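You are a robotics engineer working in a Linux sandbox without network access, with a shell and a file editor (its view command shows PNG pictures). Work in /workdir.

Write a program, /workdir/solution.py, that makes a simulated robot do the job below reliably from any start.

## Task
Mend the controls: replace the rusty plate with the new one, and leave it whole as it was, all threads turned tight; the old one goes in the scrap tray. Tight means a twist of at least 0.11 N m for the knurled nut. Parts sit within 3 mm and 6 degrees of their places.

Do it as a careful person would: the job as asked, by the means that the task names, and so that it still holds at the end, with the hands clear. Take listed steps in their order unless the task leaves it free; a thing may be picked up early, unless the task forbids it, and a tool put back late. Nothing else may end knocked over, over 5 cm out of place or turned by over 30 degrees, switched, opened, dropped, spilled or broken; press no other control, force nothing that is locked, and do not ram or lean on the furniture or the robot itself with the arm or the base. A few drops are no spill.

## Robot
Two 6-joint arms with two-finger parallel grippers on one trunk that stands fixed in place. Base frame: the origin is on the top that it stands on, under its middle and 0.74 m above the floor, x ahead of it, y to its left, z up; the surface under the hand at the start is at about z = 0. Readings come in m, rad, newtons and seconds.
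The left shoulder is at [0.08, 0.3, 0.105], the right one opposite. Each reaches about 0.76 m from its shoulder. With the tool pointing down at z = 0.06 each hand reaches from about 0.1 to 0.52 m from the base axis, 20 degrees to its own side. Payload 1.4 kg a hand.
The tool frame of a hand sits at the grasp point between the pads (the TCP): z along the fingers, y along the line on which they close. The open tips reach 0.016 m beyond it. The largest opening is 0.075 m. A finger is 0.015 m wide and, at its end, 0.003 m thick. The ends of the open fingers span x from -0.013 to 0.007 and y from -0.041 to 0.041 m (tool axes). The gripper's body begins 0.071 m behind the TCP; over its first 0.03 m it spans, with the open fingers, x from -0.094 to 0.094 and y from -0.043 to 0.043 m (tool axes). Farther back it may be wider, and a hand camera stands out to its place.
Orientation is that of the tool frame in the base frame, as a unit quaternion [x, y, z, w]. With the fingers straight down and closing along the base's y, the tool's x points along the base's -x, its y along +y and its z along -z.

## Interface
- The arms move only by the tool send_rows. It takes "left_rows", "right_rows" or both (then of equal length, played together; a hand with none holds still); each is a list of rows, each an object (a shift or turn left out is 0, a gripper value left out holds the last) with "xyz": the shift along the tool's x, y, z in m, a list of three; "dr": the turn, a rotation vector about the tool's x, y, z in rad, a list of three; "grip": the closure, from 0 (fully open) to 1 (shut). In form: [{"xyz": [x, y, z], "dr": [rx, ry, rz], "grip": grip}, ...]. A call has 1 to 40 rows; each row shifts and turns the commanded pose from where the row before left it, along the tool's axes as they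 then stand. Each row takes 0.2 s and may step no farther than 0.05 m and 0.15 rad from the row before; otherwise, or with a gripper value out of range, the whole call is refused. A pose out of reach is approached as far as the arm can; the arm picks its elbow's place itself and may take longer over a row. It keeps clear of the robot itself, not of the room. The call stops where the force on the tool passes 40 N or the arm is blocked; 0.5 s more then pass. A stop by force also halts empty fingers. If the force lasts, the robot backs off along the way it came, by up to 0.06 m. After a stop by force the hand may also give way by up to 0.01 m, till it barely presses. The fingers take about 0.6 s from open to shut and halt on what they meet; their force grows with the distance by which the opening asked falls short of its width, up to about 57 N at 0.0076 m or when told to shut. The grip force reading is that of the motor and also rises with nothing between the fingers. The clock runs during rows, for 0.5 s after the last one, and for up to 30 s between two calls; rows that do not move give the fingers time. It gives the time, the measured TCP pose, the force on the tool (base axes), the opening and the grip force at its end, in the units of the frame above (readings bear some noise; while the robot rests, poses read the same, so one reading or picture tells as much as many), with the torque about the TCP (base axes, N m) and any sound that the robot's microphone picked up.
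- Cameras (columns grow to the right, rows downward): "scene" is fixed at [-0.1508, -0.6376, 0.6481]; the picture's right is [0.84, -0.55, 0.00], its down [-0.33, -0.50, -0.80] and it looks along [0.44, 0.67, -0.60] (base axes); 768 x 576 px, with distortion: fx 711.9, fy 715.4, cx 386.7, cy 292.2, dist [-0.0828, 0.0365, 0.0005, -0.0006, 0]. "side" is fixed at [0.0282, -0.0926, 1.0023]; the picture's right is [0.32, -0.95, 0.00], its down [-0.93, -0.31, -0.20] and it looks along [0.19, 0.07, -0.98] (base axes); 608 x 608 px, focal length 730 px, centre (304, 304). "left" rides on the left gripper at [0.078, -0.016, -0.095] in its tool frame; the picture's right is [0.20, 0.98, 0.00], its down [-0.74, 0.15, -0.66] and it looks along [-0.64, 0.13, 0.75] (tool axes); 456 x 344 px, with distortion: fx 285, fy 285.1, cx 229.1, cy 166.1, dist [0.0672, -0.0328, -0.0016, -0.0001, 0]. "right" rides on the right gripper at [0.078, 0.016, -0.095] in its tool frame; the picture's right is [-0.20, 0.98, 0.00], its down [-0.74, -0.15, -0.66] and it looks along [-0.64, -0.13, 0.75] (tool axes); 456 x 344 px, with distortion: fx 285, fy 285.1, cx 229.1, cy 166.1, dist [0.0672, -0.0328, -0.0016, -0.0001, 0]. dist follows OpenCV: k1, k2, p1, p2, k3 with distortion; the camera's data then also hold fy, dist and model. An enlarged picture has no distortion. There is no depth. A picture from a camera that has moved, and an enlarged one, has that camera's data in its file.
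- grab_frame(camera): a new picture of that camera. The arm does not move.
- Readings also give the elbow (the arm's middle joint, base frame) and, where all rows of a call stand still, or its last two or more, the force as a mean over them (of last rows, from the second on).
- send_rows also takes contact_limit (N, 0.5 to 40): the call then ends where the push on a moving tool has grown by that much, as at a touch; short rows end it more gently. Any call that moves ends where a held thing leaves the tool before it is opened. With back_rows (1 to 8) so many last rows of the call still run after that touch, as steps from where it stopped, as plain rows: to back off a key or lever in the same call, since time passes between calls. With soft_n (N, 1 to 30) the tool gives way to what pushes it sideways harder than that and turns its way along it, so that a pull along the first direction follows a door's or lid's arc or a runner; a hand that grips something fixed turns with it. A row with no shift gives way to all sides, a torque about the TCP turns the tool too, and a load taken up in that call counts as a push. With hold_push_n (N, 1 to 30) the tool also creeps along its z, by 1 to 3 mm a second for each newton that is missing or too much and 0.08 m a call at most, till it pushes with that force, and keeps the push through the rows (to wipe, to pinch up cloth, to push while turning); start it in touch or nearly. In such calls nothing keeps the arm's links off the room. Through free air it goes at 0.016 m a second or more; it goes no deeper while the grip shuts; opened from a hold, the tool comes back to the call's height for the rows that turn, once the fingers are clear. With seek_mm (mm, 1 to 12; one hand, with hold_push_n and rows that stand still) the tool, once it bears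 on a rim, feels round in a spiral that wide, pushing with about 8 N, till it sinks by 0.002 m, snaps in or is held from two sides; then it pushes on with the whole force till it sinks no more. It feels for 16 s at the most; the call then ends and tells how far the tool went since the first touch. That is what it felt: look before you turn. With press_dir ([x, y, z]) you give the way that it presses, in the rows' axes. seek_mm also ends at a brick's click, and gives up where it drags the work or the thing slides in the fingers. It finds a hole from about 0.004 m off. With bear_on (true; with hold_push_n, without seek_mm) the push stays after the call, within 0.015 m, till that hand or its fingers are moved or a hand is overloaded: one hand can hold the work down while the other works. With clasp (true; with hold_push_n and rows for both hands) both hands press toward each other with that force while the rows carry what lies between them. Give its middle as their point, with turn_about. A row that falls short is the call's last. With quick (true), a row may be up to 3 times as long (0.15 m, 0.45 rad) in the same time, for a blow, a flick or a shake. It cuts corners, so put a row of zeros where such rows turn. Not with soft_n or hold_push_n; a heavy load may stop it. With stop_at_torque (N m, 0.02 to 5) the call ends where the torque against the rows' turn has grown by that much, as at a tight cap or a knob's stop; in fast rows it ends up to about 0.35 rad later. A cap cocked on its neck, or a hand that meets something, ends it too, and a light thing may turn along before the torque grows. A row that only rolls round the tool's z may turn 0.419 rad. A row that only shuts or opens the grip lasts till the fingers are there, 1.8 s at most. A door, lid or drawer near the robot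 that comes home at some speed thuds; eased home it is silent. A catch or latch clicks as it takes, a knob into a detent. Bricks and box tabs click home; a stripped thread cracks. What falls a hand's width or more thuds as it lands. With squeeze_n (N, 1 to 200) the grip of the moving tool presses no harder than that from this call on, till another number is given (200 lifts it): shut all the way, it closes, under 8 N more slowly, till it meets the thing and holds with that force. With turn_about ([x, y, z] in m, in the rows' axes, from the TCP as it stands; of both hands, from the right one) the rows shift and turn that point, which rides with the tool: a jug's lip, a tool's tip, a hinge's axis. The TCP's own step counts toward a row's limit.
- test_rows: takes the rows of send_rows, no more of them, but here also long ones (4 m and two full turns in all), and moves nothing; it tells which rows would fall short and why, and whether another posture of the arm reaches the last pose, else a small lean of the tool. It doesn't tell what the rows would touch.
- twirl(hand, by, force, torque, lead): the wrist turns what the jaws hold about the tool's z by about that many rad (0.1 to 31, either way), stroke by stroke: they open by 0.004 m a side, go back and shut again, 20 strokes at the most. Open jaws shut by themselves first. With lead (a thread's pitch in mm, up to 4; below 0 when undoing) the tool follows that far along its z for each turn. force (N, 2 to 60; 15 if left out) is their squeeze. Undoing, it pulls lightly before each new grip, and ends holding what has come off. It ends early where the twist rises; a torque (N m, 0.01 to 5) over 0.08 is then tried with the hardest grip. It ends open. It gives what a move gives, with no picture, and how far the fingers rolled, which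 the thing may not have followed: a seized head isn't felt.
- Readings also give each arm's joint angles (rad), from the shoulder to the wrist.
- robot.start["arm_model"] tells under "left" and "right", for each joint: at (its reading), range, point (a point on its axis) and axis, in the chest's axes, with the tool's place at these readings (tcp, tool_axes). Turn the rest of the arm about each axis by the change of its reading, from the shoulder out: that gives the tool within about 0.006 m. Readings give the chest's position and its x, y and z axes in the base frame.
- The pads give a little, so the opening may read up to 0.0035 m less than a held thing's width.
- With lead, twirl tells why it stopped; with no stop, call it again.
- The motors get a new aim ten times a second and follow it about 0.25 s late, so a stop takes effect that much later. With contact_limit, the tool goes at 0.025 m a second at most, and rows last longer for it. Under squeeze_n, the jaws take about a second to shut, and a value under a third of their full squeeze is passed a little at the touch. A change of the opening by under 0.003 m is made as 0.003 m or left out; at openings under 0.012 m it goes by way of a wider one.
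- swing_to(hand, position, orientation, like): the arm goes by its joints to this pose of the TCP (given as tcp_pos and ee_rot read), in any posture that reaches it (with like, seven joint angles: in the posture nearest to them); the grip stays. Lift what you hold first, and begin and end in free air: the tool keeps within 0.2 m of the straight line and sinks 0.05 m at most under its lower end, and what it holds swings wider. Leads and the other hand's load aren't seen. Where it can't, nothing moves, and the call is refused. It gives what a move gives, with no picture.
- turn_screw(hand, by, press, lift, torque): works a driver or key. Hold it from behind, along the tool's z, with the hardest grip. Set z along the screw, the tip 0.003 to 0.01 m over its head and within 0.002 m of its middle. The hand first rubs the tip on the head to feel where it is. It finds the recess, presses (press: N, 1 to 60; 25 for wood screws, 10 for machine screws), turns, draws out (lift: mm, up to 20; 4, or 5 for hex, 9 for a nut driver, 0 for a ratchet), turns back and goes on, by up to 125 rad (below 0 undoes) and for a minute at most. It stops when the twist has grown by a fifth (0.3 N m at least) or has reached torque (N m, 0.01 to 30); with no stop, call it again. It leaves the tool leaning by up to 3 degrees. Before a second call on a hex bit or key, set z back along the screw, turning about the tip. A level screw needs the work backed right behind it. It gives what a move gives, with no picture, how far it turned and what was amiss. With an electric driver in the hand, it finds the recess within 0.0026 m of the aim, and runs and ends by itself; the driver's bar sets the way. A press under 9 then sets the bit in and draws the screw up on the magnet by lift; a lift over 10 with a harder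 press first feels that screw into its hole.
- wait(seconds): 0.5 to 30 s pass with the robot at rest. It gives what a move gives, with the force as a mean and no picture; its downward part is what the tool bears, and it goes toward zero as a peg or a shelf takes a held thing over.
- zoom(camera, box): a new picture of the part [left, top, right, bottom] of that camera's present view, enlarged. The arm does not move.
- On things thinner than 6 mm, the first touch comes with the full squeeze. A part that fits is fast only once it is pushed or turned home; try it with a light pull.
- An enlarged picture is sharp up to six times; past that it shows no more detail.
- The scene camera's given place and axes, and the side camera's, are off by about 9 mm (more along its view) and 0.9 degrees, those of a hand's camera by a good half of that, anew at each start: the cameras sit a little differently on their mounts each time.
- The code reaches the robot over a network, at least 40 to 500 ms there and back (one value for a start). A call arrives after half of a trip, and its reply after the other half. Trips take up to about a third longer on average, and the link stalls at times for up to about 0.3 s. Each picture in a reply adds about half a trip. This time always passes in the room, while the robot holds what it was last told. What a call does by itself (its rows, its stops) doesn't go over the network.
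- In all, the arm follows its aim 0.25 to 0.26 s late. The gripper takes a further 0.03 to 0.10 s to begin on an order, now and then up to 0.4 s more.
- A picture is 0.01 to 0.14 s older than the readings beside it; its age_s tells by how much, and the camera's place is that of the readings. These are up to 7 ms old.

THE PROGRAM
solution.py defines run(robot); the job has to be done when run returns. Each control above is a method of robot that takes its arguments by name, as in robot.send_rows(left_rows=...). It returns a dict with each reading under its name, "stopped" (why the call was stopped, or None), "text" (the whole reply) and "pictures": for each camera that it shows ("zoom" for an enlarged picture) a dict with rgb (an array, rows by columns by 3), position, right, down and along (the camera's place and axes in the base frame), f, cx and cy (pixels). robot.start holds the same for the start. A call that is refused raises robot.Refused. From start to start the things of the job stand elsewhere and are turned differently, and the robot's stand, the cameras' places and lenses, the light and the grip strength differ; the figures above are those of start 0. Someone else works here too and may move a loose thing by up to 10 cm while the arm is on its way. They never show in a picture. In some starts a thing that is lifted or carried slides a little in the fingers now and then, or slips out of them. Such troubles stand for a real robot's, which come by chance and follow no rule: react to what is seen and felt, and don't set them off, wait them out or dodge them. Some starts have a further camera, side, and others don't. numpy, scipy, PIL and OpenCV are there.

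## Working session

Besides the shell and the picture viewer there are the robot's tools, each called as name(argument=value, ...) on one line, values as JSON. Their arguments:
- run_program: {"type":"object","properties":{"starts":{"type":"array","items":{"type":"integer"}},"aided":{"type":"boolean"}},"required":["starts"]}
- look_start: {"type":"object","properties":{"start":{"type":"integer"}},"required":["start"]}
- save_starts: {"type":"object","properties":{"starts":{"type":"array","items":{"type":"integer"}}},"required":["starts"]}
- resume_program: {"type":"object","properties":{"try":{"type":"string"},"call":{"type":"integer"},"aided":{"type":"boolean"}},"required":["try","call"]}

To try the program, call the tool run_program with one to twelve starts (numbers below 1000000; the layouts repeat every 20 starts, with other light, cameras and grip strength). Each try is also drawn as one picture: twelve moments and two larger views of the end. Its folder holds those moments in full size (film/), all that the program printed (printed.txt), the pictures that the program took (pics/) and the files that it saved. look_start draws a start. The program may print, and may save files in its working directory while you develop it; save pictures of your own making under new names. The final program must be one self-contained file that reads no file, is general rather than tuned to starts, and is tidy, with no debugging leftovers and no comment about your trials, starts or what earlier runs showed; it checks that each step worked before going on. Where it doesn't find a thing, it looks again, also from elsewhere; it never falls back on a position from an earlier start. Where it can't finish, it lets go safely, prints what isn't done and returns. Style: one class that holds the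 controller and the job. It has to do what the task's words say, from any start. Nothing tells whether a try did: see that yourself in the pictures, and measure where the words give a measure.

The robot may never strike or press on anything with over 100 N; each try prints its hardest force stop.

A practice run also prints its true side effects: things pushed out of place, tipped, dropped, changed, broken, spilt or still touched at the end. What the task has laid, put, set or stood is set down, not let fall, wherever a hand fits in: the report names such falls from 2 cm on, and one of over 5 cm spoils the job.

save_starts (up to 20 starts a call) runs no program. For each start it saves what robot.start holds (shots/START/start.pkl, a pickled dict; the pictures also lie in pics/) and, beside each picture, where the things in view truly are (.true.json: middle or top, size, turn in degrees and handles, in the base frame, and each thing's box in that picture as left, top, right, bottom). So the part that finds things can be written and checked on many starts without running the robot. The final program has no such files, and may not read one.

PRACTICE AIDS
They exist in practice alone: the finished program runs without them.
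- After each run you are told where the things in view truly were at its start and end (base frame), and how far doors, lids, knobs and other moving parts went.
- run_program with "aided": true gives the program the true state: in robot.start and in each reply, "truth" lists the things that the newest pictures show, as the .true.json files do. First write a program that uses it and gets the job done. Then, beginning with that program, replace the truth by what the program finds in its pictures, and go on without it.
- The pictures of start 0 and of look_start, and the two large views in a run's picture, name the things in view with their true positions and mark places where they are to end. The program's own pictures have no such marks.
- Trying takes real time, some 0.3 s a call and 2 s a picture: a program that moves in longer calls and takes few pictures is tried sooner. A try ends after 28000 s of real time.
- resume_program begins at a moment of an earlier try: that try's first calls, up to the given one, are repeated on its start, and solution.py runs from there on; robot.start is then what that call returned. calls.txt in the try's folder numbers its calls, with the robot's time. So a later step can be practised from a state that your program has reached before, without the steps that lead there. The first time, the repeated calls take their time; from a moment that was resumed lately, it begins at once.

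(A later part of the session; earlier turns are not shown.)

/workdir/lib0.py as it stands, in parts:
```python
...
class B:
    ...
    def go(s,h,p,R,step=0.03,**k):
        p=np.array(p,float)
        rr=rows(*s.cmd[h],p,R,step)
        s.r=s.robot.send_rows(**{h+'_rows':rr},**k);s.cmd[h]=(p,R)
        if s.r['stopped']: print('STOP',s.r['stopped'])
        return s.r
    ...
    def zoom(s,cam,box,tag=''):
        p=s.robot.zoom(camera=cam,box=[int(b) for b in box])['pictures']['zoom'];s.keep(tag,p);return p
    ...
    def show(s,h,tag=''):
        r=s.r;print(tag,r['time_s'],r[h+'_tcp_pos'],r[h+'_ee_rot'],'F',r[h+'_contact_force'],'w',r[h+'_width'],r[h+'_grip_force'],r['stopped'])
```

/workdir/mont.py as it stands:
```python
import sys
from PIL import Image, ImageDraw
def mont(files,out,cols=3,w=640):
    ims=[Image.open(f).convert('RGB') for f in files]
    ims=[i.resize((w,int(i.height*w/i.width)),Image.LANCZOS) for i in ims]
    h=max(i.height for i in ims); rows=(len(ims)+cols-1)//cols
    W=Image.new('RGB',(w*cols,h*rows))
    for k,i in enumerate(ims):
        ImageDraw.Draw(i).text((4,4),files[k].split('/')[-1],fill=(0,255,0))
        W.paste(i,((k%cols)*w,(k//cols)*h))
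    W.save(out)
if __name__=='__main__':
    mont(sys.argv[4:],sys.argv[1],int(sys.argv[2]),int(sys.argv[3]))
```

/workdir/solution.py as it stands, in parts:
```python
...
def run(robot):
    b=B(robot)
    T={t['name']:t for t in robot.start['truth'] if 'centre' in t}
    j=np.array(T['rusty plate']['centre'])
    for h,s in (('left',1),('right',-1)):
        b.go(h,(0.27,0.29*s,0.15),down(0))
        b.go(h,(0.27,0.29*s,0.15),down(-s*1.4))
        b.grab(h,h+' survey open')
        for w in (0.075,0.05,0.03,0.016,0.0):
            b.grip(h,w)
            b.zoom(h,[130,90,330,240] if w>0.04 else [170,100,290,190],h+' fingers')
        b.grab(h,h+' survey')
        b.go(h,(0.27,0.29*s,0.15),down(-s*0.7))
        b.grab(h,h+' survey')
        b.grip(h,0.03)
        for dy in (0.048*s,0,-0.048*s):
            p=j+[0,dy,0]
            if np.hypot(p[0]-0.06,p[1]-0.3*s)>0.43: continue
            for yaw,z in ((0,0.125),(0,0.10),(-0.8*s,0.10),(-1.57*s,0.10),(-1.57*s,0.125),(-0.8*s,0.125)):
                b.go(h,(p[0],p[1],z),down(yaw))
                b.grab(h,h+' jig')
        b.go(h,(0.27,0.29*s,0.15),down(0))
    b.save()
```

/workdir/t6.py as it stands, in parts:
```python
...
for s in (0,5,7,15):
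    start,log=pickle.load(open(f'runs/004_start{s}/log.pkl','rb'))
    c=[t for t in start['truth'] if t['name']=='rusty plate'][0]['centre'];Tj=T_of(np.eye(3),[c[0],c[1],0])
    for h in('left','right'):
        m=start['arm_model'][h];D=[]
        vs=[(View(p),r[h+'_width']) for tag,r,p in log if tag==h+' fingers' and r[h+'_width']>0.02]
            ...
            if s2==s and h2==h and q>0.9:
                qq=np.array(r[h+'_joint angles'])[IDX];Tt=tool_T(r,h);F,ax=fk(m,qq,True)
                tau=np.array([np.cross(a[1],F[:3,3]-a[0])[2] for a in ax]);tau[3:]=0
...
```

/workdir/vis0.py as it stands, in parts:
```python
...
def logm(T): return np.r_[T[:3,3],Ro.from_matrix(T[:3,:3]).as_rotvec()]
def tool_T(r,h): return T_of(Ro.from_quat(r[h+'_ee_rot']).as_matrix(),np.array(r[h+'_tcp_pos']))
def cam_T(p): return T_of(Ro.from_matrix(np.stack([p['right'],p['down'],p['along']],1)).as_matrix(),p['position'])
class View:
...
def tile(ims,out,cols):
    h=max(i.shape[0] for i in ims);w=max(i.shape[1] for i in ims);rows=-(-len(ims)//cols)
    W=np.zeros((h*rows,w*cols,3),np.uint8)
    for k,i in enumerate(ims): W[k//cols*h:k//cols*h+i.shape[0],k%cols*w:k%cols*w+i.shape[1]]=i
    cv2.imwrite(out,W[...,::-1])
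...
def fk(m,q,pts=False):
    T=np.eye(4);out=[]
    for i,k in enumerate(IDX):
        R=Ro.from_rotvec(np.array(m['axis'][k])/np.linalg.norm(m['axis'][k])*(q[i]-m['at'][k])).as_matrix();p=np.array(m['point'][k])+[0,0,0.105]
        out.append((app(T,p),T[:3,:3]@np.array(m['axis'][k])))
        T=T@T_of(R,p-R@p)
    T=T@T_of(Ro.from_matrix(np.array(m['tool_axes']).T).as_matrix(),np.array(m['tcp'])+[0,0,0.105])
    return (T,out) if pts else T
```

```bash
cd /workdir; cat > geo.py <<'EOF'
"""Replace the rusty control plate: knobs and nuts off, plates swapped, nuts and knobs on again."""
from types import SimpleNamespace

import cv2
import numpy as np
from scipy.spatial.transform import Rotation

MM = 0.001
SIDE = {"left": 1, "right": -1}
JOINTS = [0, 1, 3, 4, 5, 6]      # the readings that belong to joints which move
OPEN = 75 * MM
TIP = 16 * MM                    # from the TCP to the ends of the fingers

# The jig's frame lies on the table under the middle post, with y along the row of posts.
POSTS = (48 * MM, 0.0, -48 * MM)
PLATE_SEAT = 42 * MM
NUT_SEAT = 44 * MM
KNOB_SEAT = 52 * MM
SHAFT_TOP = 63 * MM


# ---------------------------------------------------------------- poses

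def pose(position=(0, 0, 0), rotation=(0, 0, 0)):
    """A 4x4 pose from a position and a rotation vector or matrix."""
    result = np.eye(4)
    rotation = np.asarray(rotation, float)
    result[:3, :3] = rotation if rotation.ndim == 2 else cv2.Rodrigues(rotation)[0]
    result[:3, 3] = position
    return result


def inverse(frame):
    return pose(-frame[:3, :3].T @ frame[:3, 3], frame[:3, :3].T)


def apply(frame, points):
    return np.asarray(points, float) @ frame[:3, :3].T + frame[:3, 3]


def twist(frame):
    """Position and rotation vector of a pose, as six numbers."""
    return np.r_[frame[:3, 3], Rotation.from_matrix(frame[:3, :3]).as_rotvec()]


def gap(start, end):
    """Shift and turn from one pose to another, in the axes that both are given in."""
    turn = Rotation.from_matrix(end[:3, :3] @ start[:3, :3].T).as_rotvec()
    return np.r_[end[:3, 3] - start[:3, 3], turn]


def heading(frame):
    """Turn about the vertical, read from the y axis, for an upright thing or a lowered tool."""
    return float(np.arctan2(-frame[0, 1], frame[1, 1]))


def upright(position, yaw=0.0):
    return pose(position, (0, 0, yaw))


def pointing_down(position, yaw):
    return upright(position, yaw) @ pose(rotation=(0, np.pi, 0))


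def raised(frame, height):
    return pose((0, 0, height)) @ frame


def wrap(angle, period=2 * np.pi):
    return (angle + period / 2) % period - period / 2


# ---------------------------------------------------------------- shapes
# A solid is the convex hull of its vertices, grown by a radius. Its channel names the picture
# channel that is higher inside its outline than outside; without one it only hides other solids.

def solid(vertices, channel=None, radius=0.0):
    return SimpleNamespace(vertices=np.asarray(vertices, float), channel=channel, radius=radius)


def block(size_x, size_y, foot, top, channel=None, radius=0.0):
    x, y = size_x / 2 - radius, size_y / 2 - radius
    corners = [(i * x, j * y, z) for i in (-1, 1) for j in (-1, 1) for z in (foot + radius, top - radius)]
    return solid(corners, channel, radius)


def turned(profile, channel=None, centres=((0, 0),)):
    """A round solid from (radius, height) pairs in mm; with more centres, the hull of all."""
    angle = np.linspace(0, 2 * np.pi, 32, endpoint=False)
    rings = [np.c_[x + r * np.cos(angle), y + r * np.sin(angle), np.full(32, z)]
             for x, y in centres for r, z in profile]
    return solid(np.concatenate(rings) * MM, channel)


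def placed(shape, frame, tracked=True):
    return solid(apply(frame, shape.vertices), shape.channel if tracked else None, shape.radius)


def fingertips(width):
    tip = np.array([(6.6, 2.9, 15.2), (6.6, 1.9, 16), (-4.2, 2.9, 16), (6.2, 0, 15.5), (-4.2, 0, 15.5),
                    (6.5, 0, -2), (-19.9, 0, -2), (6.5, 6.1, -2)]) * MM
    return [solid((tip + (0, width / 2, 0)) * (1, side, 1), "dark") for side in (-1, 1)]


def gripper(width):
    root = np.array([(x, y, z) for z, near, far, thick in ((-1, 7, -20, 6.5), (-68, 16, -60, 24))
                     for x in (near, far) for y in (0, thick)]) * MM
    roots = [solid((root + (0, width / 2, 0)) * (1, side, 1)) for side in (-1, 1)]
    return fingertips(width) + roots + [block(44 * MM, 90 * MM, -100 * MM, -71 * MM)]


JIG_BASE = block(90 * MM, 200 * MM, 0, 12 * MM, "dark", 2.5 * MM)
JIG_BLOCK = block(64 * MM, 160 * MM, 12 * MM, 26 * MM, "warm", 2 * MM)
JIG_WIRING = placed(block(16 * MM, 116 * MM, 28 * MM, 40 * MM), pose((21 * MM, 0, 0)))
POT = turned([(12, 26), (12, 42)])
POST = turned([(5, 42), (5, 52), (3, 63)])
PLATE = turned([(17, 0), (17, 2)], "cool", [(0, -63), (0, 63)])
NUT = turned([(8, 0), (8, 6)], "brass")
KNOB = turned([(9.2, 0), (9.2, 13.5), (6, 17.2), (0.5, 19)], "black")


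# ---------------------------------------------------------------- pictures

def make_view(picture, white=None):
    """An undistorted picture with the colour channels in which outlines are sought."""
    rgb, focal = picture["rgb"], picture["f"]
    centre = np.array([picture["cx"], picture["cy"]]) - 0.5
    if "dist" in picture:
        ideal = np.array([[focal, 0, centre[0]], [0, focal, centre[1]], [0, 0, 1]])
        actual = ideal.copy()
        actual[1, 1] = picture["fy"]
        maps = cv2.initUndistortRectifyMap(actual, np.array(picture["dist"], float), None, ideal,
                                           rgb.shape[1::-1], cv2.CV_32FC1)
        rgb = cv2.remap(rgb, *maps, cv2.INTER_CUBIC, borderMode=cv2.BORDER_REPLICATE)
    colour = rgb.astype(np.float32)
    if white is None:
        level = colour.mean(2)
        grey = (np.ptp(colour, axis=2) < 0.22 * level) & (level > 70) & (level < 190)
        white = np.median(colour[grey], 0) if grey.sum() > 200 else np.full(3, 128, np.float32)
    red, green, blue = np.moveaxis(colour / white, 2, 0)
    third = (red + green + blue) / 3 + 0.05
    channels = {"light": np.log(third), "warm": (red - blue) / third,
                "brass": (green - blue) / third, "red": (red - green) / third}
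    channels["dark"] = -channels["light"]
    channels["cool"] = -channels["warm"]
    channels["black"] = channels["dark"] / 2 + channels["cool"]
    axes = np.stack([picture["right"], picture["down"], picture["along"]], 1)
    return SimpleNamespace(rgb=rgb, focal=focal, centre=centre, white=white, channels=channels,
                           size=np.array(rgb.shape[1::-1]), hidden=np.zeros(rgb.shape[:2], np.uint8),
                           camera=pose(picture["position"], Rotation.from_matrix(axes).as_matrix()))


def project(view, points):
    return points[..., :2] / points[..., 2:] * view.focal + view.centre


def inside(view, pixels, margin=4):
    return ((pixels > margin) & (pixels < view.size - 1 - margin)).all(-1)


def sample(image, pixels):
    flat = pixels.reshape(-1, *pixels.shape[-2:]).astype(np.float32)
    values = cv2.remap(image, flat[..., 0], flat[..., 1], cv2.INTER_LINEAR, borderMode=cv2.BORDER_REPLICATE)
    return values.reshape(pixels.shape[:-1])


def paint(view, mask, shape, frame, margin):
    """Mark the pixels that a solid covers, given its pose in the camera, and a margin in m."""
    points = apply(frame, shape.vertices)
    if points[:, 2].max() < 0.01:
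        return
    points[:, 2] = np.maximum(points[:, 2], 0.004)
    pixels = np.clip(project(view, points), -8000, 8000).astype(np.float32)
    hull = cv2.convexHull(pixels).round().astype(np.int32)
    border = (margin + shape.radius) * view.focal / max(points[:, 2].max(), 0.1)
    cv2.fillConvexPoly(mask, hull, 1)
    cv2.polylines(mask, [hull], True, 1, int(2 * border + 1))


def outline(view, shape, frame, step):
    """Points along a solid's outline, in the camera's frame, and their outward normals in the picture."""
    points = apply(frame, shape.vertices)
    if points[:, 2].min() < 0.01:
        return np.zeros((0, 3)), np.zeros((0, 2))
    pixels = project(view, points)
    first = cv2.convexHull(pixels.astype(np.float32), returnPoints=False)[:, 0]
    second = np.roll(first, -1)
    sides = pixels[second] - pixels[first]
    lengths = np.linalg.norm(sides, axis=1)
    run = np.r_[0, np.cumsum(lengths)]
    stations = np.arange(step / 2, run[-1], step)
    side = np.searchsorted(run, stations) - 1
    share = ((stations - run[side]) / lengths[side])[:, None]
    start, end = points[first[side]], points[second[side]]
    share = share * start[:, 2:] / (share * start[:, 2:] + (1 - share) * end[:, 2:])
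    found = start + share * (end - start)
    normals = np.c_[sides[side, 1], -sides[side, 0]] / lengths[side, None]
    outward = np.c_[normals, -(normals * found[:, :2]).sum(1) / found[:, 2]]
    return found + shape.radius * outward / np.linalg.norm(outward, axis=1)[:, None], normals


def visible_outlines(view, solids, frame, step, clip=True):
    """(channel, points, normals) of each tracked solid, where no solid before it in the list hides it."""
    mask = view.hidden.copy() if clip else np.zeros_like(view.hidden)
    result = []
    for shape in solids:
        if shape.channel:
            points, normals = outline(view, shape, frame, step)
            pixels = project(view, points)
            shown = inside(view, pixels)
            keep = shown.copy() if clip else np.ones(len(points), bool)
            columns, rows = pixels[shown].round().astype(int).T
            keep[shown] = mask[rows, columns] == 0
            if keep.any():
                result.append((shape.channel, points[keep], normals[keep]))
        paint(view, mask, shape, frame, 0.8 * MM)
    return result


def find_edges(view, channel, pixels, normals, reach):
    """How far outward from each pixel the channel falls most steeply, and a weight for that edge."""
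    steps = np.arange(-reach - 3, reach + 3.01, 0.5)
    lines = pixels[:, None] + steps[None, :, None] * normals[:, None]
    along = np.c_[-normals[:, 1], normals[:, 0]][:, None]
    profile = sum(sample(view.channels[channel], lines + k * along) for k in (-1.5, 0, 1.5)) / 3
    taps = np.arange(-6, 7, dtype=np.float32)
    kernel = -taps * np.exp(-taps ** 2 / 8)
    fall = cv2.filter2D(profile, -1, kernel[None] / kernel[:6].sum())[:, 5:-5]
    steps = steps[5:-5]
    row = np.arange(len(fall))
    best = np.argmax((fall * np.exp(-0.5 * (steps / reach) ** 2))[:, 1:-1], 1) + 1
    for _ in range(3):
        climb = (fall[row, best + 1] > fall[row, best]) * 1 - (fall[row, best - 1] > fall[row, best])
        best = np.clip(best + climb, 1, len(steps) - 2)
    before, peak, after = fall[row, best - 1], fall[row, best], fall[row, best + 1]
    offset = np.clip(0.5 * (before - after) / np.minimum(before - 2 * peak + after, -1e-6), -1, 1)
    weight = np.clip((peak - 0.05) / 0.15, 0, 1) * (peak >= np.maximum(before, after))
    return steps[best] + 0.5 * offset, weight


def sweep(view, frame, outlines, shifts, yaws=(0.0,), blur=2.0):
    """The best of a thing's poses on a grid of shifts and turns in its own frame, by edge contrast."""
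    smooth, best, best_score = {}, frame, -np.inf
    clear = (view.hidden == 0).astype(np.float32)
    for yaw in yaws:
        score = np.zeros(len(shifts))
        for channel, points, normals in outlines(frame @ upright((0, 0, 0), yaw), 4 * blur, False):
            if channel not in smooth:
                smooth[channel] = cv2.GaussianBlur(view.channels[channel], (0, 0), blur)
            pixels = project(view, points[None] + (shifts @ frame[:3, :3].T)[:, None])
            fall = (sample(smooth[channel], pixels - 2 * blur * normals)
                    - sample(smooth[channel], pixels + 2 * blur * normals))
            score += (np.clip(fall, -0.3, 0.5) * inside(view, pixels) * sample(clear, pixels)).sum(1)
        if score.max() > best_score:
            best, best_score = frame @ upright(shifts[score.argmax()], yaw), score.max()
    return best


def grid(span, step, heights=(0.0,)):
    line = np.arange(-span, span + step / 2, step)
    return np.stack(np.meshgrid(line, line, heights), -1).reshape(-1, 3)


def fit(view, frame, outlines, spread, reaches, prior=None, step=4.0):
    """Refine a thing's pose in the camera till its outlines lie on the picture's edges.

    spread gives how far the pose may stray from the prior: three shifts and three turns in the
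    thing's own frame. The result tells the share of outline points that found their edge, their
    number, and how sure each of the six values is.
    """
    prior = frame if prior is None else prior
    stiffness = np.diag(1 / np.square(spread))
    result = SimpleNamespace(frame=frame, share=0.0, count=0, sigma=np.asarray(spread, float))
    for reach in reaches:
        groups = outlines(result.frame, step, True)
        if not groups:
            return SimpleNamespace(frame=frame, share=0.0, count=0, sigma=np.asarray(spread, float))
        edges = [find_edges(view, channel, project(view, points), normals, reach)
                 for channel, points, normals in groups]
        offsets, weights = (np.concatenate(part) for part in zip(*edges))
        points, normals = (np.concatenate(part) for part in list(zip(*groups))[1:])
        pull = np.c_[normals, -(normals * points[:, :2]).sum(1) / points[:, 2]] * view.focal / points[:, 2:]
        pull = pull @ result.frame[:3, :3]
        jacobian = np.c_[pull, np.cross(apply(inverse(result.frame), points), pull)]
        strayed = twist(inverse(prior) @ result.frame)
        change = np.zeros(6)
        for round_ in range(6):
            scale = max(0.5, reach / 3 * 0.7 ** round_)
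            robust = weights / (1 + ((offsets - jacobian @ change) / scale) ** 2) ** 2
            information = jacobian.T @ (robust[:, None] * jacobian) + stiffness
            change = np.linalg.solve(information, jacobian.T @ (robust * offsets) - stiffness @ strayed)
        good = (np.abs(offsets - jacobian @ change) < 1.2) & (weights > 0.3)
        result = SimpleNamespace(frame=result.frame @ pose(change[:3], change[3:]), share=good.mean(),
                                 count=int(good.sum()), sigma=np.sqrt(np.diag(np.linalg.inv(information))))
    return result


def outlines_of(view, solids):
    return lambda frame, step, clip: visible_outlines(view, solids, frame, step, clip)


def patches(view, mask, height):
    """Patches of a pixel mask as rectangles on the level plane at a height, the largest first."""
    mask = cv2.morphologyEx((mask & (view.hidden == 0)).astype(np.uint8), cv2.MORPH_OPEN, np.ones((2, 2)))
    mask = cv2.morphologyEx(mask, cv2.MORPH_CLOSE, np.ones((5, 5)))
    border = cv2.dilate(view.hidden, np.ones((7, 7)))
    result = []
    for contour in cv2.findContours(mask, cv2.RETR_EXTERNAL, cv2.CHAIN_APPROX_NONE)[0]:
        pixels = contour[:, 0]
        rays = np.c_[(pixels - view.centre) / view.focal, np.ones(len(pixels))] @ view.camera[:3, :3].T
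        if len(pixels) < 12 or rays[:, 2].max() > -0.15:
            continue
        eye = view.camera[:3, 3]
        flat = (eye + rays * ((height - eye[2]) / rays[:, 2:]))[:, :2].astype(np.float32)
        middle, sides, angle = cv2.minAreaRect(flat)
        yaw = np.radians(angle) + (np.pi / 2 if sides[0] > sides[1] else 0)
        cut = not inside(view, pixels, 2).all() or border[pixels[:, 1], pixels[:, 0]].any()
        result.append(SimpleNamespace(middle=np.array(middle), length=max(sides), width=min(sides), cut=cut,
                                      yaw=wrap(yaw, np.pi), area=cv2.contourArea(flat)))
    return sorted(result, key=lambda patch: -patch.area)


def coloured(view, kind):
    """The pixels whose colour, against that of the table, is the colour of a kind of thing."""
    light, warm, brass, red = (cv2.GaussianBlur(view.channels[name], (0, 0), 1.0)
                               for name in ("light", "warm", "brass", "red"))
    if kind == "jig":
        return (warm > 0.25) & (red > 0.15) & (red < 0.8) & (red > 0.9 * brass) & (light < 0.1)
    if kind == "tray":
        return (red > 0.6) & (brass < 0.2 * red)
    if kind == "board":
        return (brass > 0.2) & (red < brass) & (light > -0.2)
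    if kind == "nut":
        return (brass > 0.5) & (red < 1.1 * brass)
    return (light < -0.6) & (np.abs(warm) < 0.25)
EOF
cat > t7.py <<'EOF'
from geo import *
import pickle, vis0
def tool(r,h): return pose(r[h+'_tcp_pos'],Rotation.from_quat(r[h+'_ee_rot']).as_matrix())
ims=[]
for s in (0,5,7,15):
    start,log=pickle.load(open(f'runs/004_start{s}/log.pkl','rb'))
    c=[t for t in start['truth'] if t['name']=='rusty plate'][0]['centre'];print(c)
    for tag,r,p in log:
        h=tag.split()[0]
        if tag.endswith('survey open'):
            v=make_view(p)
            for g in gripper(r[h+'_width']): paint(v,v.hidden,g,inverse(v.camera)@tool(r,h),0.005)
            im=v.rgb.copy()
            for k,col in (('jig',(0,255,0)),('tray',(255,0,255)),('board',(0,0,255)),('nut',(255,255,0))):
                m=coloured(v,k);im[m&(v.hidden==0)]=col
                print('  ',h,k,[(q.middle.round(3).tolist(),round(q.length,3),round(q.width,3),round(q.yaw,2),q.cut) for q in patches(v,m,0.035 if k=='jig' else 0.015)[:2]])
            ims.append(im)
vis0.tile(ims,'v/a.png',4)
EOF
python3 t7.py | sed 's/np.float64//g;s/np.True_/T/g;s/np.False_/F/g' | grep -v nut
```

```text
[0.232, -0.02, 0.043]
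   left jig [([0.271, -0.013], 0.169, 0.024, (0.07), T), ([0.494, -0.034], 0.033, 0.005, (0.51), T)]
   left tray []
   left board [([0.249, 0.219], 0.172, 0.153, (-0.66), True)]
   right jig [([0.263, -0.047], 0.162, 0.019, (-0.07), T), ([0.289, -0.251], 0.11, 0.057, (0.53), T)]
   right tray [([0.273, -0.263], 0.218, 0.109, (0.23), True)]
   right board [([0.269, 0.113], 0.018, 0.006, (-0.65), T)]
[0.282, 0.03, 0.043]
   left jig [([0.286, 0.026], 0.228, 0.062, (0.05), T), ([0.508, 0.208], 0.018, 0.017, (0.77), T)]
   left tray [([0.277, -0.124], 0.026, 0.023, (0.2), T)]
   left board [([0.279, 0.274], 0.178, 0.142, (-0.24), True), ([0.325, 0.179], 0.005, 0.003, (-1.19), F)]
   right jig [([0.293, 0.003], 0.146, 0.064, (-0.02), T), ([0.273, -0.25], 0.177, 0.052, (0.24), T)]
   right tray [([0.263, -0.233], 0.229, 0.11, (0.24), True)]
   right board []
[0.282, -0.07, 0.043]
   left jig [([0.284, -0.033], 0.117, 0.05, (0.07), T)]
   left tray []
   left board [([0.249, 0.195], 0.182, 0.151, (0.34), T)]
   right jig [([0.278, -0.063], 0.198, 0.064, (0.02), T), ([0.29, -0.272], 0.141, 0.101, (-0.22), True)]
   right tray [([0.295, -0.264], 0.153, 0.108, (-0.22), True)]
   right board [([0.278, 0.117], 0.038, 0.023, (1.44), T)]
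[0.232, 0.03, 0.043]
   left jig [([0.255, 0.102], 0.093, 0.014, (0.04), T), ([0.457, -0.006], 0.035, 0.033, (-1.07), T)]
   left tray [([0.268, -0.101], 0.08, 0.015, (0.07), T)]
   left board [([0.214, 0.274], 0.11, 0.107, (1.55), True), ([0.302, 0.279], 0.128, 0.011, (-0.15), True)]
   right jig [([0.226, -0.192], 0.23, 0.081, (-0.27), True), ([0.264, 0.022], 0.119, 0.017, (-0.07), T)]
   right tray [([0.212, -0.173], 0.249, 0.11, (-0.26), True)]
   right board []
```

View /workdir/v/a.png

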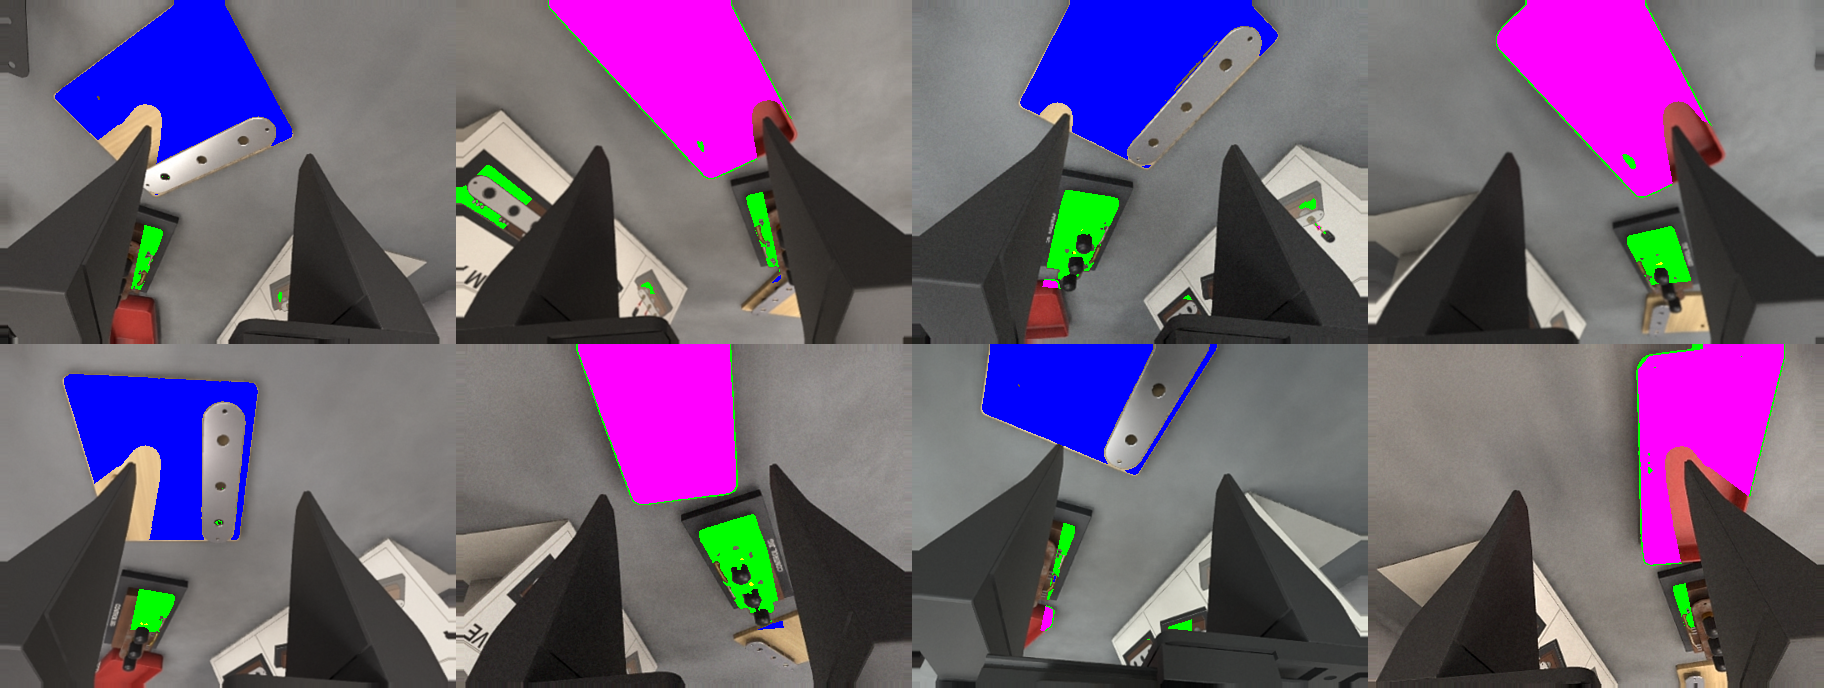

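```bash
cd /workdir; cat > core.py <<'EOF'


class Unfinished(Exception):
    """A step could not be done."""


class Mender:
    """Controls both arms and does the job."""

    def __init__(self, robot):
        self.robot = robot
        self.state = dict(robot.start)
        self.model = robot.start["arm_model"]
        self.lens = {hand: make_view(robot.start["pictures"][hand]) for hand in SIDE}
        self.mount = {hand: inverse(self.reading(hand)) @ self.lens[hand].camera for hand in SIDE}
        self.white = dict.fromkeys(SIDE)
        # What the readings get wrong: six joint angles, then a shift and a turn of the arm's foot.
        spread = np.r_[np.radians([1, 1.5, 1.5, 4, 3, 3]), 0.02, 0.02, 0.006, np.radians([0.6, 0.6, 0.6])]
        self.errors = {hand: np.zeros(12) for hand in SIDE}
        self.doubt = {hand: np.diag(spread ** 2) for hand in SIDE}
        self.slack = {hand: np.eye(4) for hand in SIDE}
        self.sightings = dict.fromkeys(SIDE, 0)
        self.held = dict.fromkeys(SIDE)
        self.jig = None
        self.plate_on = True
        self.knob_on = [True] * 3
        self.nut_on = [True] * 3

    # ------------------------------------------------------------ where the hands are

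    def reading(self, hand):
        return pose(self.state[hand + "_tcp_pos"], Rotation.from_quat(self.state[hand + "_ee_rot"]).as_matrix())

    def angles(self, hand):
        return np.array(self.state[hand + "_joint angles"])[JOINTS]

    def width(self, hand):
        return self.state[hand + "_width"]

    def force(self, hand):
        return np.array(self.state[hand + "_contact_force"])

    def chain(self, hand, angles):
        """The TCP pose at these joint angles, and how it moves with each joint."""
        model = self.model[hand]
        frame, pivots, axes = pose(self.state["chest position"]), [], []
        for joint, angle in zip(JOINTS, angles):
            point, axis = np.array(model["point"][joint]), np.array(model["axis"][joint])
            axis = axis / np.linalg.norm(axis)
            pivots.append(apply(frame, point))
            axes.append(frame[:3, :3] @ axis)
            frame = frame @ pose(point, axis * (angle - model["at"][joint])) @ pose(-point)
        frame = frame @ pose(model["tcp"], Rotation.from_matrix(np.transpose(model["tool_axes"])).as_matrix())
        return frame, np.c_[np.cross(axes, frame[:3, 3] - pivots), axes].T

    def modelled(self, hand, angles):
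        errors = self.errors[hand]
        frame, jacobian = self.chain(hand, angles + errors[:6])
        return pose(errors[6:9], errors[9:]) @ frame, jacobian

    def tool(self, hand):
        """The best estimate of where the tool truly is."""
        angles = self.angles(hand)
        rounding = inverse(self.chain(hand, angles)[0]) @ self.reading(hand)
        return self.slack[hand] @ self.modelled(hand, angles)[0] @ rounding

    def learn(self, hand, seen):
        """Update the arm's errors from a tool pose measured in a picture (a Kalman step)."""
        self.slack[hand] = np.eye(4)
        noise = np.diag(np.r_[[0.7 * MM] * 3, np.radians([0.25] * 3)] ** 2)
        doubt = self.doubt[hand] + np.diag(np.r_[[1e-4] * 6, [5e-5] * 3, [0] * 3] ** 2)
        before = self.errors[hand].copy()
        for _ in range(3):
            frame = self.tool(hand)
            foot = np.eye(6)
            foot[:3, 3:] = np.cross(np.eye(3), frame[:3, 3]).T
            jacobian = np.c_[self.modelled(hand, self.angles(hand))[1], foot]
            gain = doubt @ jacobian.T @ np.linalg.inv(jacobian @ doubt @ jacobian.T + noise)
            self.errors[hand] = before + gain @ (gap(frame, seen) + jacobian @ (self.errors[hand] - before))
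        self.doubt[hand] = (np.eye(12) - gain @ jacobian) @ doubt
        self.slack[hand] = seen @ inverse(self.tool(hand))
        self.sightings[hand] += 1

    def solve(self, hand, target):
        """Joint angles for a true tool pose, and what remains; at a joint's end the tool leans."""
        low, high = np.array(self.model[hand]["range"])[JOINTS].T + [[0.012], [-0.012]]
        weights = np.r_[1, 1, 1, 0.02, 0.02, 0.02]
        angles = self.angles(hand)
        for _ in range(40):
            frame, jacobian = self.modelled(hand, angles)
            miss = gap(self.slack[hand] @ frame, target)
            free = np.ones(6, bool)
            for _ in range(2):
                step = np.zeros(6)
                step[free] = np.linalg.lstsq(weights[:, None] * jacobian[:, free], weights * miss, rcond=None)[0]
                free &= ~(((angles >= high) & (step > 0)) | ((angles <= low) & (step < 0)))
            if np.abs(step).max() < 1e-5:
                break
            angles = np.clip(angles + step * min(1, 0.3 / np.abs(step).max()), low, high)
        return angles, miss

    def reaches(self, hand, target, lean=0.01):
        miss = self.solve(hand, target)[1]
        return np.linalg.norm(miss[:3]) < MM and np.linalg.norm(miss[3:]) < lean

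    # ------------------------------------------------------------ moving

    def call(self, control, **arguments):
        reply = getattr(self.robot, control)(**arguments)
        self.state.update({key: value for key, value in reply.items() if key != "pictures"})
        return reply

    def send(self, hand, rows, **options):
        return self.call("send_rows", **{hand + "_rows": rows}, **options)

    def move(self, hand, *targets, step=0.025, **options):
        """Go in straight lines through true tool poses."""
        start, rows = self.reading(hand), []
        anchor = inverse(self.chain(hand, self.angles(hand))[0]) @ start
        for target in targets:
            end = self.chain(hand, self.solve(hand, target)[0])[0] @ anchor
            shift, turn = np.split(twist(inverse(start) @ end), 2)
            count = int(max(1, np.ceil(np.linalg.norm(shift) / step), np.ceil(np.linalg.norm(turn) / 0.13)))
            for index in range(count):
                axes = pose(rotation=turn * index / count)[:3, :3]
                rows.append({"xyz": (axes.T @ shift / count).tolist(), "dr": (turn / count).tolist()})
            start = end
        for first in range(0, len(rows), 40):
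            reply = self.send(hand, rows[first:first + 40], **options)
            if reply["stopped"]:
                break
        return reply

    def miss(self, hand, target):
        """Distance across, distance in height and angle between the tool and a target."""
        rest = gap(self.tool(hand), target)
        return np.array([np.linalg.norm(rest[:2]), abs(rest[2]), np.linalg.norm(rest[3:])])

    def settle(self, hand, target, within=(0.5 * MM, 0.5 * MM, 0.01), tries=8):
        """Nudge the soft arm till its readings put the tool on the target."""
        for _ in range(tries):
            if (self.miss(hand, target) < within).all():
                return True
            self.move(hand, target)
        return bool((self.miss(hand, target) < within).all())

    def travel(self, hand, target, height=0.105):
        """Go to a pose by way of a height that clears the work."""
        here = self.tool(hand)
        stops = [raised(frame, height - frame[2, 3]) for frame in (here, target) if frame[2, 3] < height - 3 * MM]
        reply = self.move(hand, *stops, target)
        if reply["stopped"]:
            raise Unfinished(f"the {hand} arm was stopped on its way ({reply['stopped']})")

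    def rest(self, hand):
        self.travel(hand, pointing_down((0.24, 0.37 * SIDE[hand], 0.14), 0))

    def open_to(self, hand, width):
        self.send(hand, [{"grip": 1 - width / OPEN}])

    def shut(self, hand, force):
        self.send(hand, [{"grip": 1.0}], squeeze_n=force)
        return self.width(hand)

    # ------------------------------------------------------------ looking

    def look(self, hand, point=None, span=None):
        """A picture from a hand; with a point (in the tool's frame), enlarged to span m around it."""
        to_camera = inverse(self.mount[hand])
        if point is None:
            picture = self.robot.grab_frame(camera=hand)["pictures"][hand]
        else:
            lens, seen = self.lens[hand], apply(to_camera, point)
            half = np.clip(span / 2 * lens.focal / seen[2], 38, lens.size[0] / 2) * lens.size / lens.size[0]
            middle = np.clip(project(lens, seen), half, lens.size - half)
            box = [int(round(value)) for value in np.r_[middle - half, middle + half]]
            picture = self.robot.zoom(camera=hand, box=box)["pictures"]["zoom"]
        view = make_view(picture, self.white[hand])
        if point is None and self.white[hand] is None:
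            self.white[hand] = view.white
        view.camera = self.tool(hand) @ self.mount[hand]
        for shape in gripper(self.width(hand)):
            paint(view, view.hidden, shape, to_camera, 1.2 * MM)
        return view

    def calibrate_camera(self, hand):
        """Find how the camera sits on its mount from where the open fingertips show."""
        for attempt in range(4):
            self.open_to(hand, OPEN)
            self.travel(hand, pointing_down((0.28 - 0.03 * attempt, (0.32 + 0.03 * attempt) * SIDE[hand], 0.14), 0))
            self.look(hand)
            view, width = self.look(hand, (0, 0, 8 * MM), 0.125), self.width(hand)
            view.hidden[:] = 0

            def outlines(frame, step, clip):
                groups = visible_outlines(view, fingertips(width), frame, step, clip)
                ends = [apply(inverse(frame), points)[:, 2] > MM for _, points, _ in groups]
                return [(name, points[end], normals[end]) for (name, points, normals), end in zip(groups, ends)
                        if end.any()]

            nominal = inverse(self.mount[hand])
            shifts = grid(12 * MM, 0.8 * MM, np.arange(-18, 19, 3) * MM) @ nominal[:3, :3]
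            found = fit(view, sweep(view, nominal, outlines, shifts, blur=1.5), outlines,
                        [0.02] * 3 + [0.003] * 3, (6, 4, 3, 2, 2), nominal, 2)
            self.note("tips", view, found, outlines)
            if found.share > 0.85 and found.count > 120:
                self.mount[hand] = inverse(found.frame)
                return
        raise Unfinished(f"the {hand} camera does not show the fingertips")

    def jig_solids(self):
        """The jig with what is on it now, the highest things first."""
        solids = []
        for index, y in enumerate(POSTS):
            if self.knob_on[index]:
                solids.append(placed(KNOB, pose((0, y, KNOB_SEAT)), False))
            solids.append(placed(NUT, pose((0, y, NUT_SEAT)), False))
            solids.append(placed(POST, pose((0, y, 0))))
            solids.append(placed(POT, pose((0, y, 0))))
        if self.plate_on:
            solids.append(placed(PLATE, pose((0, 0, PLATE_SEAT)), False))
        return solids + [JIG_WIRING, JIG_BLOCK, JIG_BASE]

    def hide_held(self, hand, view):
        if self.held[hand]:
            part = self.held[hand]
            paint(view, view.hidden, part.shape, inverse(self.mount[hand]) @ part.grip, 2 * MM)

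    def fit_jig(self, view, expected, span):
        """The jig's pose in a view, sought within span m of where it is expected; None if not there."""
        outlines = outlines_of(view, self.jig_solids())
        if span > 5 * MM:
            start = sweep(view, expected, outlines, grid(span, 3 * MM), np.radians([-8, -4, 0, 4, 8]))
            found = fit(view, start, outlines, [0.02] * 3 + [0.1] * 3, (12, 10, 8, 6, 4, 3, 2, 2))
        else:
            found = fit(view, expected, outlines, [3 * MM] * 3 + [0.008] * 3, (7, 5, 3, 2, 2))
        self.note("jig", view, found, outlines)
        return found.frame if found.share > 0.75 and found.count > 50 else None

    def sight(self, hand):
        """Measure the tool's pose against the jig."""
        view = self.look(hand)
        self.hide_held(hand, view)
        expected = inverse(view.camera) @ self.jig
        for span in (0.045,) if self.sightings[hand] == 0 else (0, 0.015):
            found = self.fit_jig(view, expected, span)
            if found is not None:
                self.learn(hand, self.jig @ inverse(found) @ inverse(self.mount[hand]))
                return True
        return False

    def align(self, hand, target, within=(0.6 * MM, 0.8 * MM, 0.012), tries=5):
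        """Bring the tool to a pose near the jig, and check it in a picture."""
        for _ in range(tries):
            self.settle(hand, target, within)
            if self.sight(hand) and (self.miss(hand, target) < within).all():
                return True
        return False

    def note(self, *details):
        pass

    def over_jig(self, hand, place, yaw=0.0):
        """A pose from which a hand's camera has the jig in plain view."""
        return pointing_down(apply(upright((place[0], place[1], 0.135), yaw), (-0.02, 0, 0)), yaw)

    def jig_patches(self, view):
        near_tray = cv2.dilate(coloured(view, "tray").astype(np.uint8), np.ones((9, 9))) > 0
        found = patches(view, coloured(view, "jig") & ~near_tray, 35 * MM)
        return [patch for patch in found if patch.area > 6e-4 and 0.1 < patch.middle[0] < 0.42]

    def find_jig(self):
        """Survey the table, then look closely at what may be the jig."""
        for hand, x, y, yaw in (("left", 0.26, 0.24, 1.5), ("right", 0.26, 0.24, 1.5), ("left", 0.2, 0.16, 1.2),
                                ("right", 0.2, 0.16, 1.2), ("left", 0.31, 0.2, 1.8), ("right", 0.31, 0.2, 1.8)):
            self.travel(hand, pointing_down((x, y * SIDE[hand], 0.15), -yaw * SIDE[hand]))
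            for patch in self.jig_patches(self.look(hand))[:2]:
                if patch.middle[1] * SIDE[hand] > -0.04 and self.examine_jig(hand, patch.middle):
                    return hand
            self.rest(hand)
        raise Unfinished("the jig was not found")

    def examine_jig(self, hand, place):
        for _ in range(3):
            self.travel(hand, self.over_jig(hand, place))
            view = self.look(hand)
            found = self.jig_patches(view)
            if not found:
                return False
            place = found[0].middle
            expected = inverse(view.camera) @ upright((*place, 0), found[0].yaw)
            frame = self.fit_jig(view, expected, 0.03) if found[0].length > 0.14 else None
            if frame is not None:
                world = view.camera @ frame
                self.jig = upright((world[0, 3], world[1, 3], 0), heading(world))
                self.learn(hand, self.jig @ inverse(frame) @ inverse(self.mount[hand]))
                return True
        return False

    def calibrate_arm(self, hand):
        """See the jig from several postures, which tells the errors of the arm's readings."""
        side = SIDE[hand]
        for y, yaw, height in ((0.03, 0, 0.135), (0.05, -0.7, 0.12), (0.06, -1.4, 0.11), (0.02, -0.8, 0.105)):
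            target = self.over_jig(hand, apply(self.jig, (0, y * side, 0)), heading(self.jig) + yaw * side)
            self.travel(hand, raised(target, height - target[2, 3]))
            self.sight(hand)
        if self.sightings[hand] < 3:
            raise Unfinished(f"the {hand} camera does not show the jig")
EOF
cat > dev.py <<'EOF'
"""development harness: logging, overlays, checkpoints"""
import pickle, os, sys, traceback, numpy as np, cv2
np.set_printoptions(linewidth=220,suppress=True,precision=2)
def load(*files):
    ns={'__name__':'mend'}
    exec(compile(''.join(open('/workdir/'+f).read() for f in files),'mend','exec'),ns)
    return ns
class Proxy:
    def __init__(s,robot,n=0): s._r=robot;s.start=robot.start;s.Refused=robot.Refused;s.n=n;s.truth=robot.start.get('truth');s.pic=None
    def __getattr__(s,name):
        f=getattr(s._r,name)
        def g(**k):
            s.n+=1;r=f(**k)
            if 'truth' in r: s.truth=r['truth']
            if r.get('pictures'): s.pic=list(r['pictures'].values())[0]
            if r.get('stopped'): print('   [%d] STOPPED %s: %s'%(s.n,name,r['stopped']))
            extra=[l for l in r['text'].split('\n') if not l.startswith(('left_','right_','chest','time_s','left joints','right joints','taken')) and 'it has an f' not in l]
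            if extra: print('   [%d] %s says:'%(s.n,name),' | '.join(extra))
            return r
        return g
def make(ns,verbose=True):
    M=ns['Mender'];project=ns['project']
    class Dev(M):
        k=0
        def note(s,tag,view=None,found=None,outlines=None):
            if view is None: print('[%d]'%s.robot.n,tag);return
            im=view.rgb.copy();im[view.hidden>0]=im[view.hidden>0]*0.8+np.array([0,0,40])
            if found is not None:
                for ch,P,n in outlines(found.frame,5,True):
                    for u in project(view,P): im[int(round(u[1])),int(round(u[0]))]=(0,255,0)
                if verbose and (tag!='jig' or found.share<0.8): print('   [%d] fit %s share %.2f n %d sigma'%(s.robot.n,tag,found.share,found.count),found.sigma[:3]*1e3,np.degrees(found.sigma[3:]))
            os.makedirs('ov',exist_ok=True);cv2.imwrite('ov/%04d_%s.jpg'%(s.robot.n,tag.split()[0]),im[...,::-1],[1,90])
        def look(s,hand,*a,**k):
            v=M.look(s,hand,*a,**k);os.makedirs('lk',exist_ok=True)
            p=dict(s.robot.pic);p['rgb']=cv2.imencode('.png',p['rgb'])[1]
            pickle.dump(dict(pic=p,hand=hand,st=s.snap(),truth=s.robot.truth),open('lk/%04d.pkl'%s.robot.n,'wb'));return v
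        def snap(s): return {k:v for k,v in s.__dict__.items() if k not in('robot','lens')}
        def checkpoint(s,name):
            d=s.snap();d['lens']={h:type(v)(focal=v.focal,centre=v.centre,size=v.size) for h,v in s.lens.items()}
            pickle.dump((s.robot.n,d),open('ck_%s.pkl'%name,'wb'));print('CHECKPOINT',name,'call',s.robot.n,'t',s.state['time_s'])
        def show(s,hand,tag=''):
            T=ns['inverse'](s.jig)@s.tool(hand);z=T[:3,2]
            print('[%d]'%s.robot.n,tag,'t',s.state['time_s'],'tcp',T[:3,3]*1e3,'lean',np.degrees(z[:2]),'yaw %.1f'%np.degrees(ns['heading'](T)),'F',s.force(hand),'Tq',s.state[hand+'_wrist_torque'],'w %.1f'%(s.width(hand)*1e3),s.state[hand+'_grip_force'])
        def truth(s,*names):
            print('   truth',[(t['name'],t['centre'],t.get('yaw'),t.get('tilt')) for t in s.robot.truth or[] if 'centre' in t and any(n in t['name'] for n in names)])
    def new(robot,ck=None):
        if ck is None: return Dev(Proxy(robot))
        n,d=pickle.load(open('/workdir/runs/'+ck,'rb'));m=Dev.__new__(Dev);m.__dict__.update(d);m.robot=Proxy(robot,n)
        print('resumed',m.state['time_s'],robot.start.get('time_s'));return m
    return new
EOF
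cat > solution.py <<'EOF'
import sys; sys.path.insert(0,'/workdir')
import dev
ns=dev.load('geo.py','core.py');globals().update({k:v for k,v in ns.items() if not k.startswith('__')})
def run(robot):
    m=dev.make(ns)(robot)
    for h in SIDE: m.calibrate_camera(h)
    m.rest('right')
    h=m.find_jig();print(h,m.jig[:3,3]*1e3,heading(m.jig))
    m.calibrate_arm(h);print(np.degrees(m.errors[h][:6]),m.errors[h][6:]*1e3)
    m.checkpoint('cal')
    yaw=-0.8*SIDE[h]
    for i,y in enumerate(POSTS):
        g=m.jig@pointing_down((0,y,KNOB_SEAT+3*MM+TIP),yaw)
        m.open_to(h,0.036)
        m.travel(h,raised(g,0.024));m.show(h,'hover')
        print(m.align(h,raised(g,0.024),(1*MM,2*MM,0.015)));m.show(h,'aligned')
        m.move(h,g,step=0.01);m.show(h,'down');print(m.align(h,g));m.show(h,'aligned')
        m.look(h,(0,0,10*MM),0.05)
        m.shut(h,40);m.show(h,'shut');m.sight(h);m.show(h,'shut')
        m.look(h,(0,0,10*MM),0.05)
        if i==0:
            for k in range(10):
                m.send(h,[{'xyz':[0,0,-0.003]}]);m.show(h,'pull')
        else:
            m.move(h,raised(g,0.03),step=0.005);m.show(h,'pulled')
        m.knob_on[i]=False
        m.look(h,(0,0,10*MM),0.05);m.truth('knob')
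        m.sight(h);m.show(h,'up')
        p=m.jig@pointing_down((0.08,y,3*MM+TIP),yaw)
        m.travel(h,raised(p,0.01));m.settle(h,raised(p,0.006));m.show(h,'over spot');m.sight(h);m.show(h,'over spot')
        m.look(h,(0,0,10*MM),0.05)
        for k in range(5):
            m.send(h,[{'xyz':[0,0,0.002]}]);m.show(h,'lower')
        m.open_to(h,0.036);m.show(h,'open');m.look(h,(0,0,10*MM),0.05)
        m.move(h,raised(p,0.03),step=0.01);m.look(h);m.truth('knob')
    m.checkpoint('knobs')
    g=m.jig@pointing_down((0,POSTS[0],NUT_SEAT+1*MM+TIP),yaw)
    m.open_to(h,0.028);m.travel(h,raised(g,0.024));m.align(h,raised(g,0.024));m.look(h,(0,0,35*MM),0.05)
    m.move(h,raised(g,0.003),step=0.01);m.align(h,g);m.show(h,'at nut');m.look(h,(0,0,10*MM),0.05)
    m.checkpoint('nut0')
EOF
```

```text
(no output)
```

run_program(starts=[5], aided=true)

```text
start 5: the program crashed; ended at 17 s after 20 calls; force stops 0; side effects: none; picture: runs/005_start5/film.png
truly, at the start (base frame, m): new plate middle [0.337, 0.251, 0.02], turned -108.0 degrees; knurled nut middle [0.282, 0.078, 0.047], turned -90.0 degrees; dome knob middle [0.282, 0.078, 0.062], turned -90.0 degrees; knurled nut middle [0.282, 0.03, 0.047], turned -90.0 degrees; dome knob middle [0.282, 0.03, 0.062], turned -90.0 degrees; knurled nut middle [0.282, -0.018, 0.047], turned -90.0 degrees; dome knob middle [0.282, -0.018, 0.062], turned -90.0 degrees; rusty plate middle [0.282, 0.03, 0.043], turned -90.0 degrees; scrap tray top [0.255, -0.243, 0.004], turned -75.0 degrees; control parts board middle [0.291, 0.265, 0.01], turned -108.0 degrees; scrap tray middle [0.255, -0.243, 0.014], turned -75.0 degrees; yellow patch lead middle [0.403, -0.516, 0.003]; blue patch lead middle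 [0.321, -0.516, 0.003]; red patch lead middle [0.239, -0.517, 0.003]; control jig middle [0.282, 0.03, 0.032], turned -90.0 degrees; control leaflet middle [0.565, 0.017, 0.133], turned -95.0 degrees
truly, at the end (base frame, m): new plate middle [0.337, 0.251, 0.02], turned -108.0 degrees; knurled nut middle [0.282, 0.078, 0.047], turned -90.0 degrees; dome knob middle [0.282, 0.078, 0.062], turned -90.0 degrees; knurled nut middle [0.282, 0.03, 0.047], turned -90.0 degrees; dome knob middle [0.282, 0.03, 0.062], turned -90.0 degrees; knurled nut middle [0.282, -0.018, 0.047], turned -90.0 degrees; dome knob middle [0.282, -0.018, 0.062], turned -90.0 degrees; rusty plate middle [0.282, 0.03, 0.043], turned -90.0 degrees; scrap tray top [0.255, -0.243, 0.004], turned -75.0 degrees; control parts board middle [0.291, 0.265, 0.01], turned -108.0 degrees; red patch lead middle [0.239, -0.517, 0.003]; blue patch lead middle [0.321, -0.516, 0.003]; scrap tray middle [0.255, -0.243, 0.014], turned -75.0 degrees; red plug middle [0.219, -0.6, 0.006], turned 90.0 degrees; red plug middle [0.259, -0.6, 0.006], turned 86.0 degrees; blue plug middle [0.301, -0.6, 0.006], turned 125.0 degrees
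   [4] fit tips share 0.99 n 151 sigma [0.07 0.06 0.13] [0.13 0.17 0.13]
   [8] fit tips share 0.83 n 126 sigma [0.1  0.07 0.15] [0.16 0.17 0.15]
   [12] fit tips share 0.80 n 122 sigma [0.1  0.07 0.15] [0.16 0.17 0.15]
   [16] fit tips share 0.76 n 116 sigma [0.1  0.07 0.17] [0.16 0.17 0.15]
   [20] fit tips share 0.70 n 107 sigma [0.1  0.07 0.17] [0.16 0.17 0.16]
Traceback (most recent call last):
  File "solution.py", line 6, in run
    for h in SIDE: m.calibrate_camera(h)
                   ~~~~~~~~~~~~~~~~~~^^^
  File "mend", line 544, in calibrate_camera
mend.Unfinished: the right camera does not show the fingertips
```

```bash
cd /workdir; python3 mont.py v/a.png 3 600 runs/005_start5/ov/000[48]*.jpg runs/005_start5/ov/0020*.jpg
```

```text
(no output)
```

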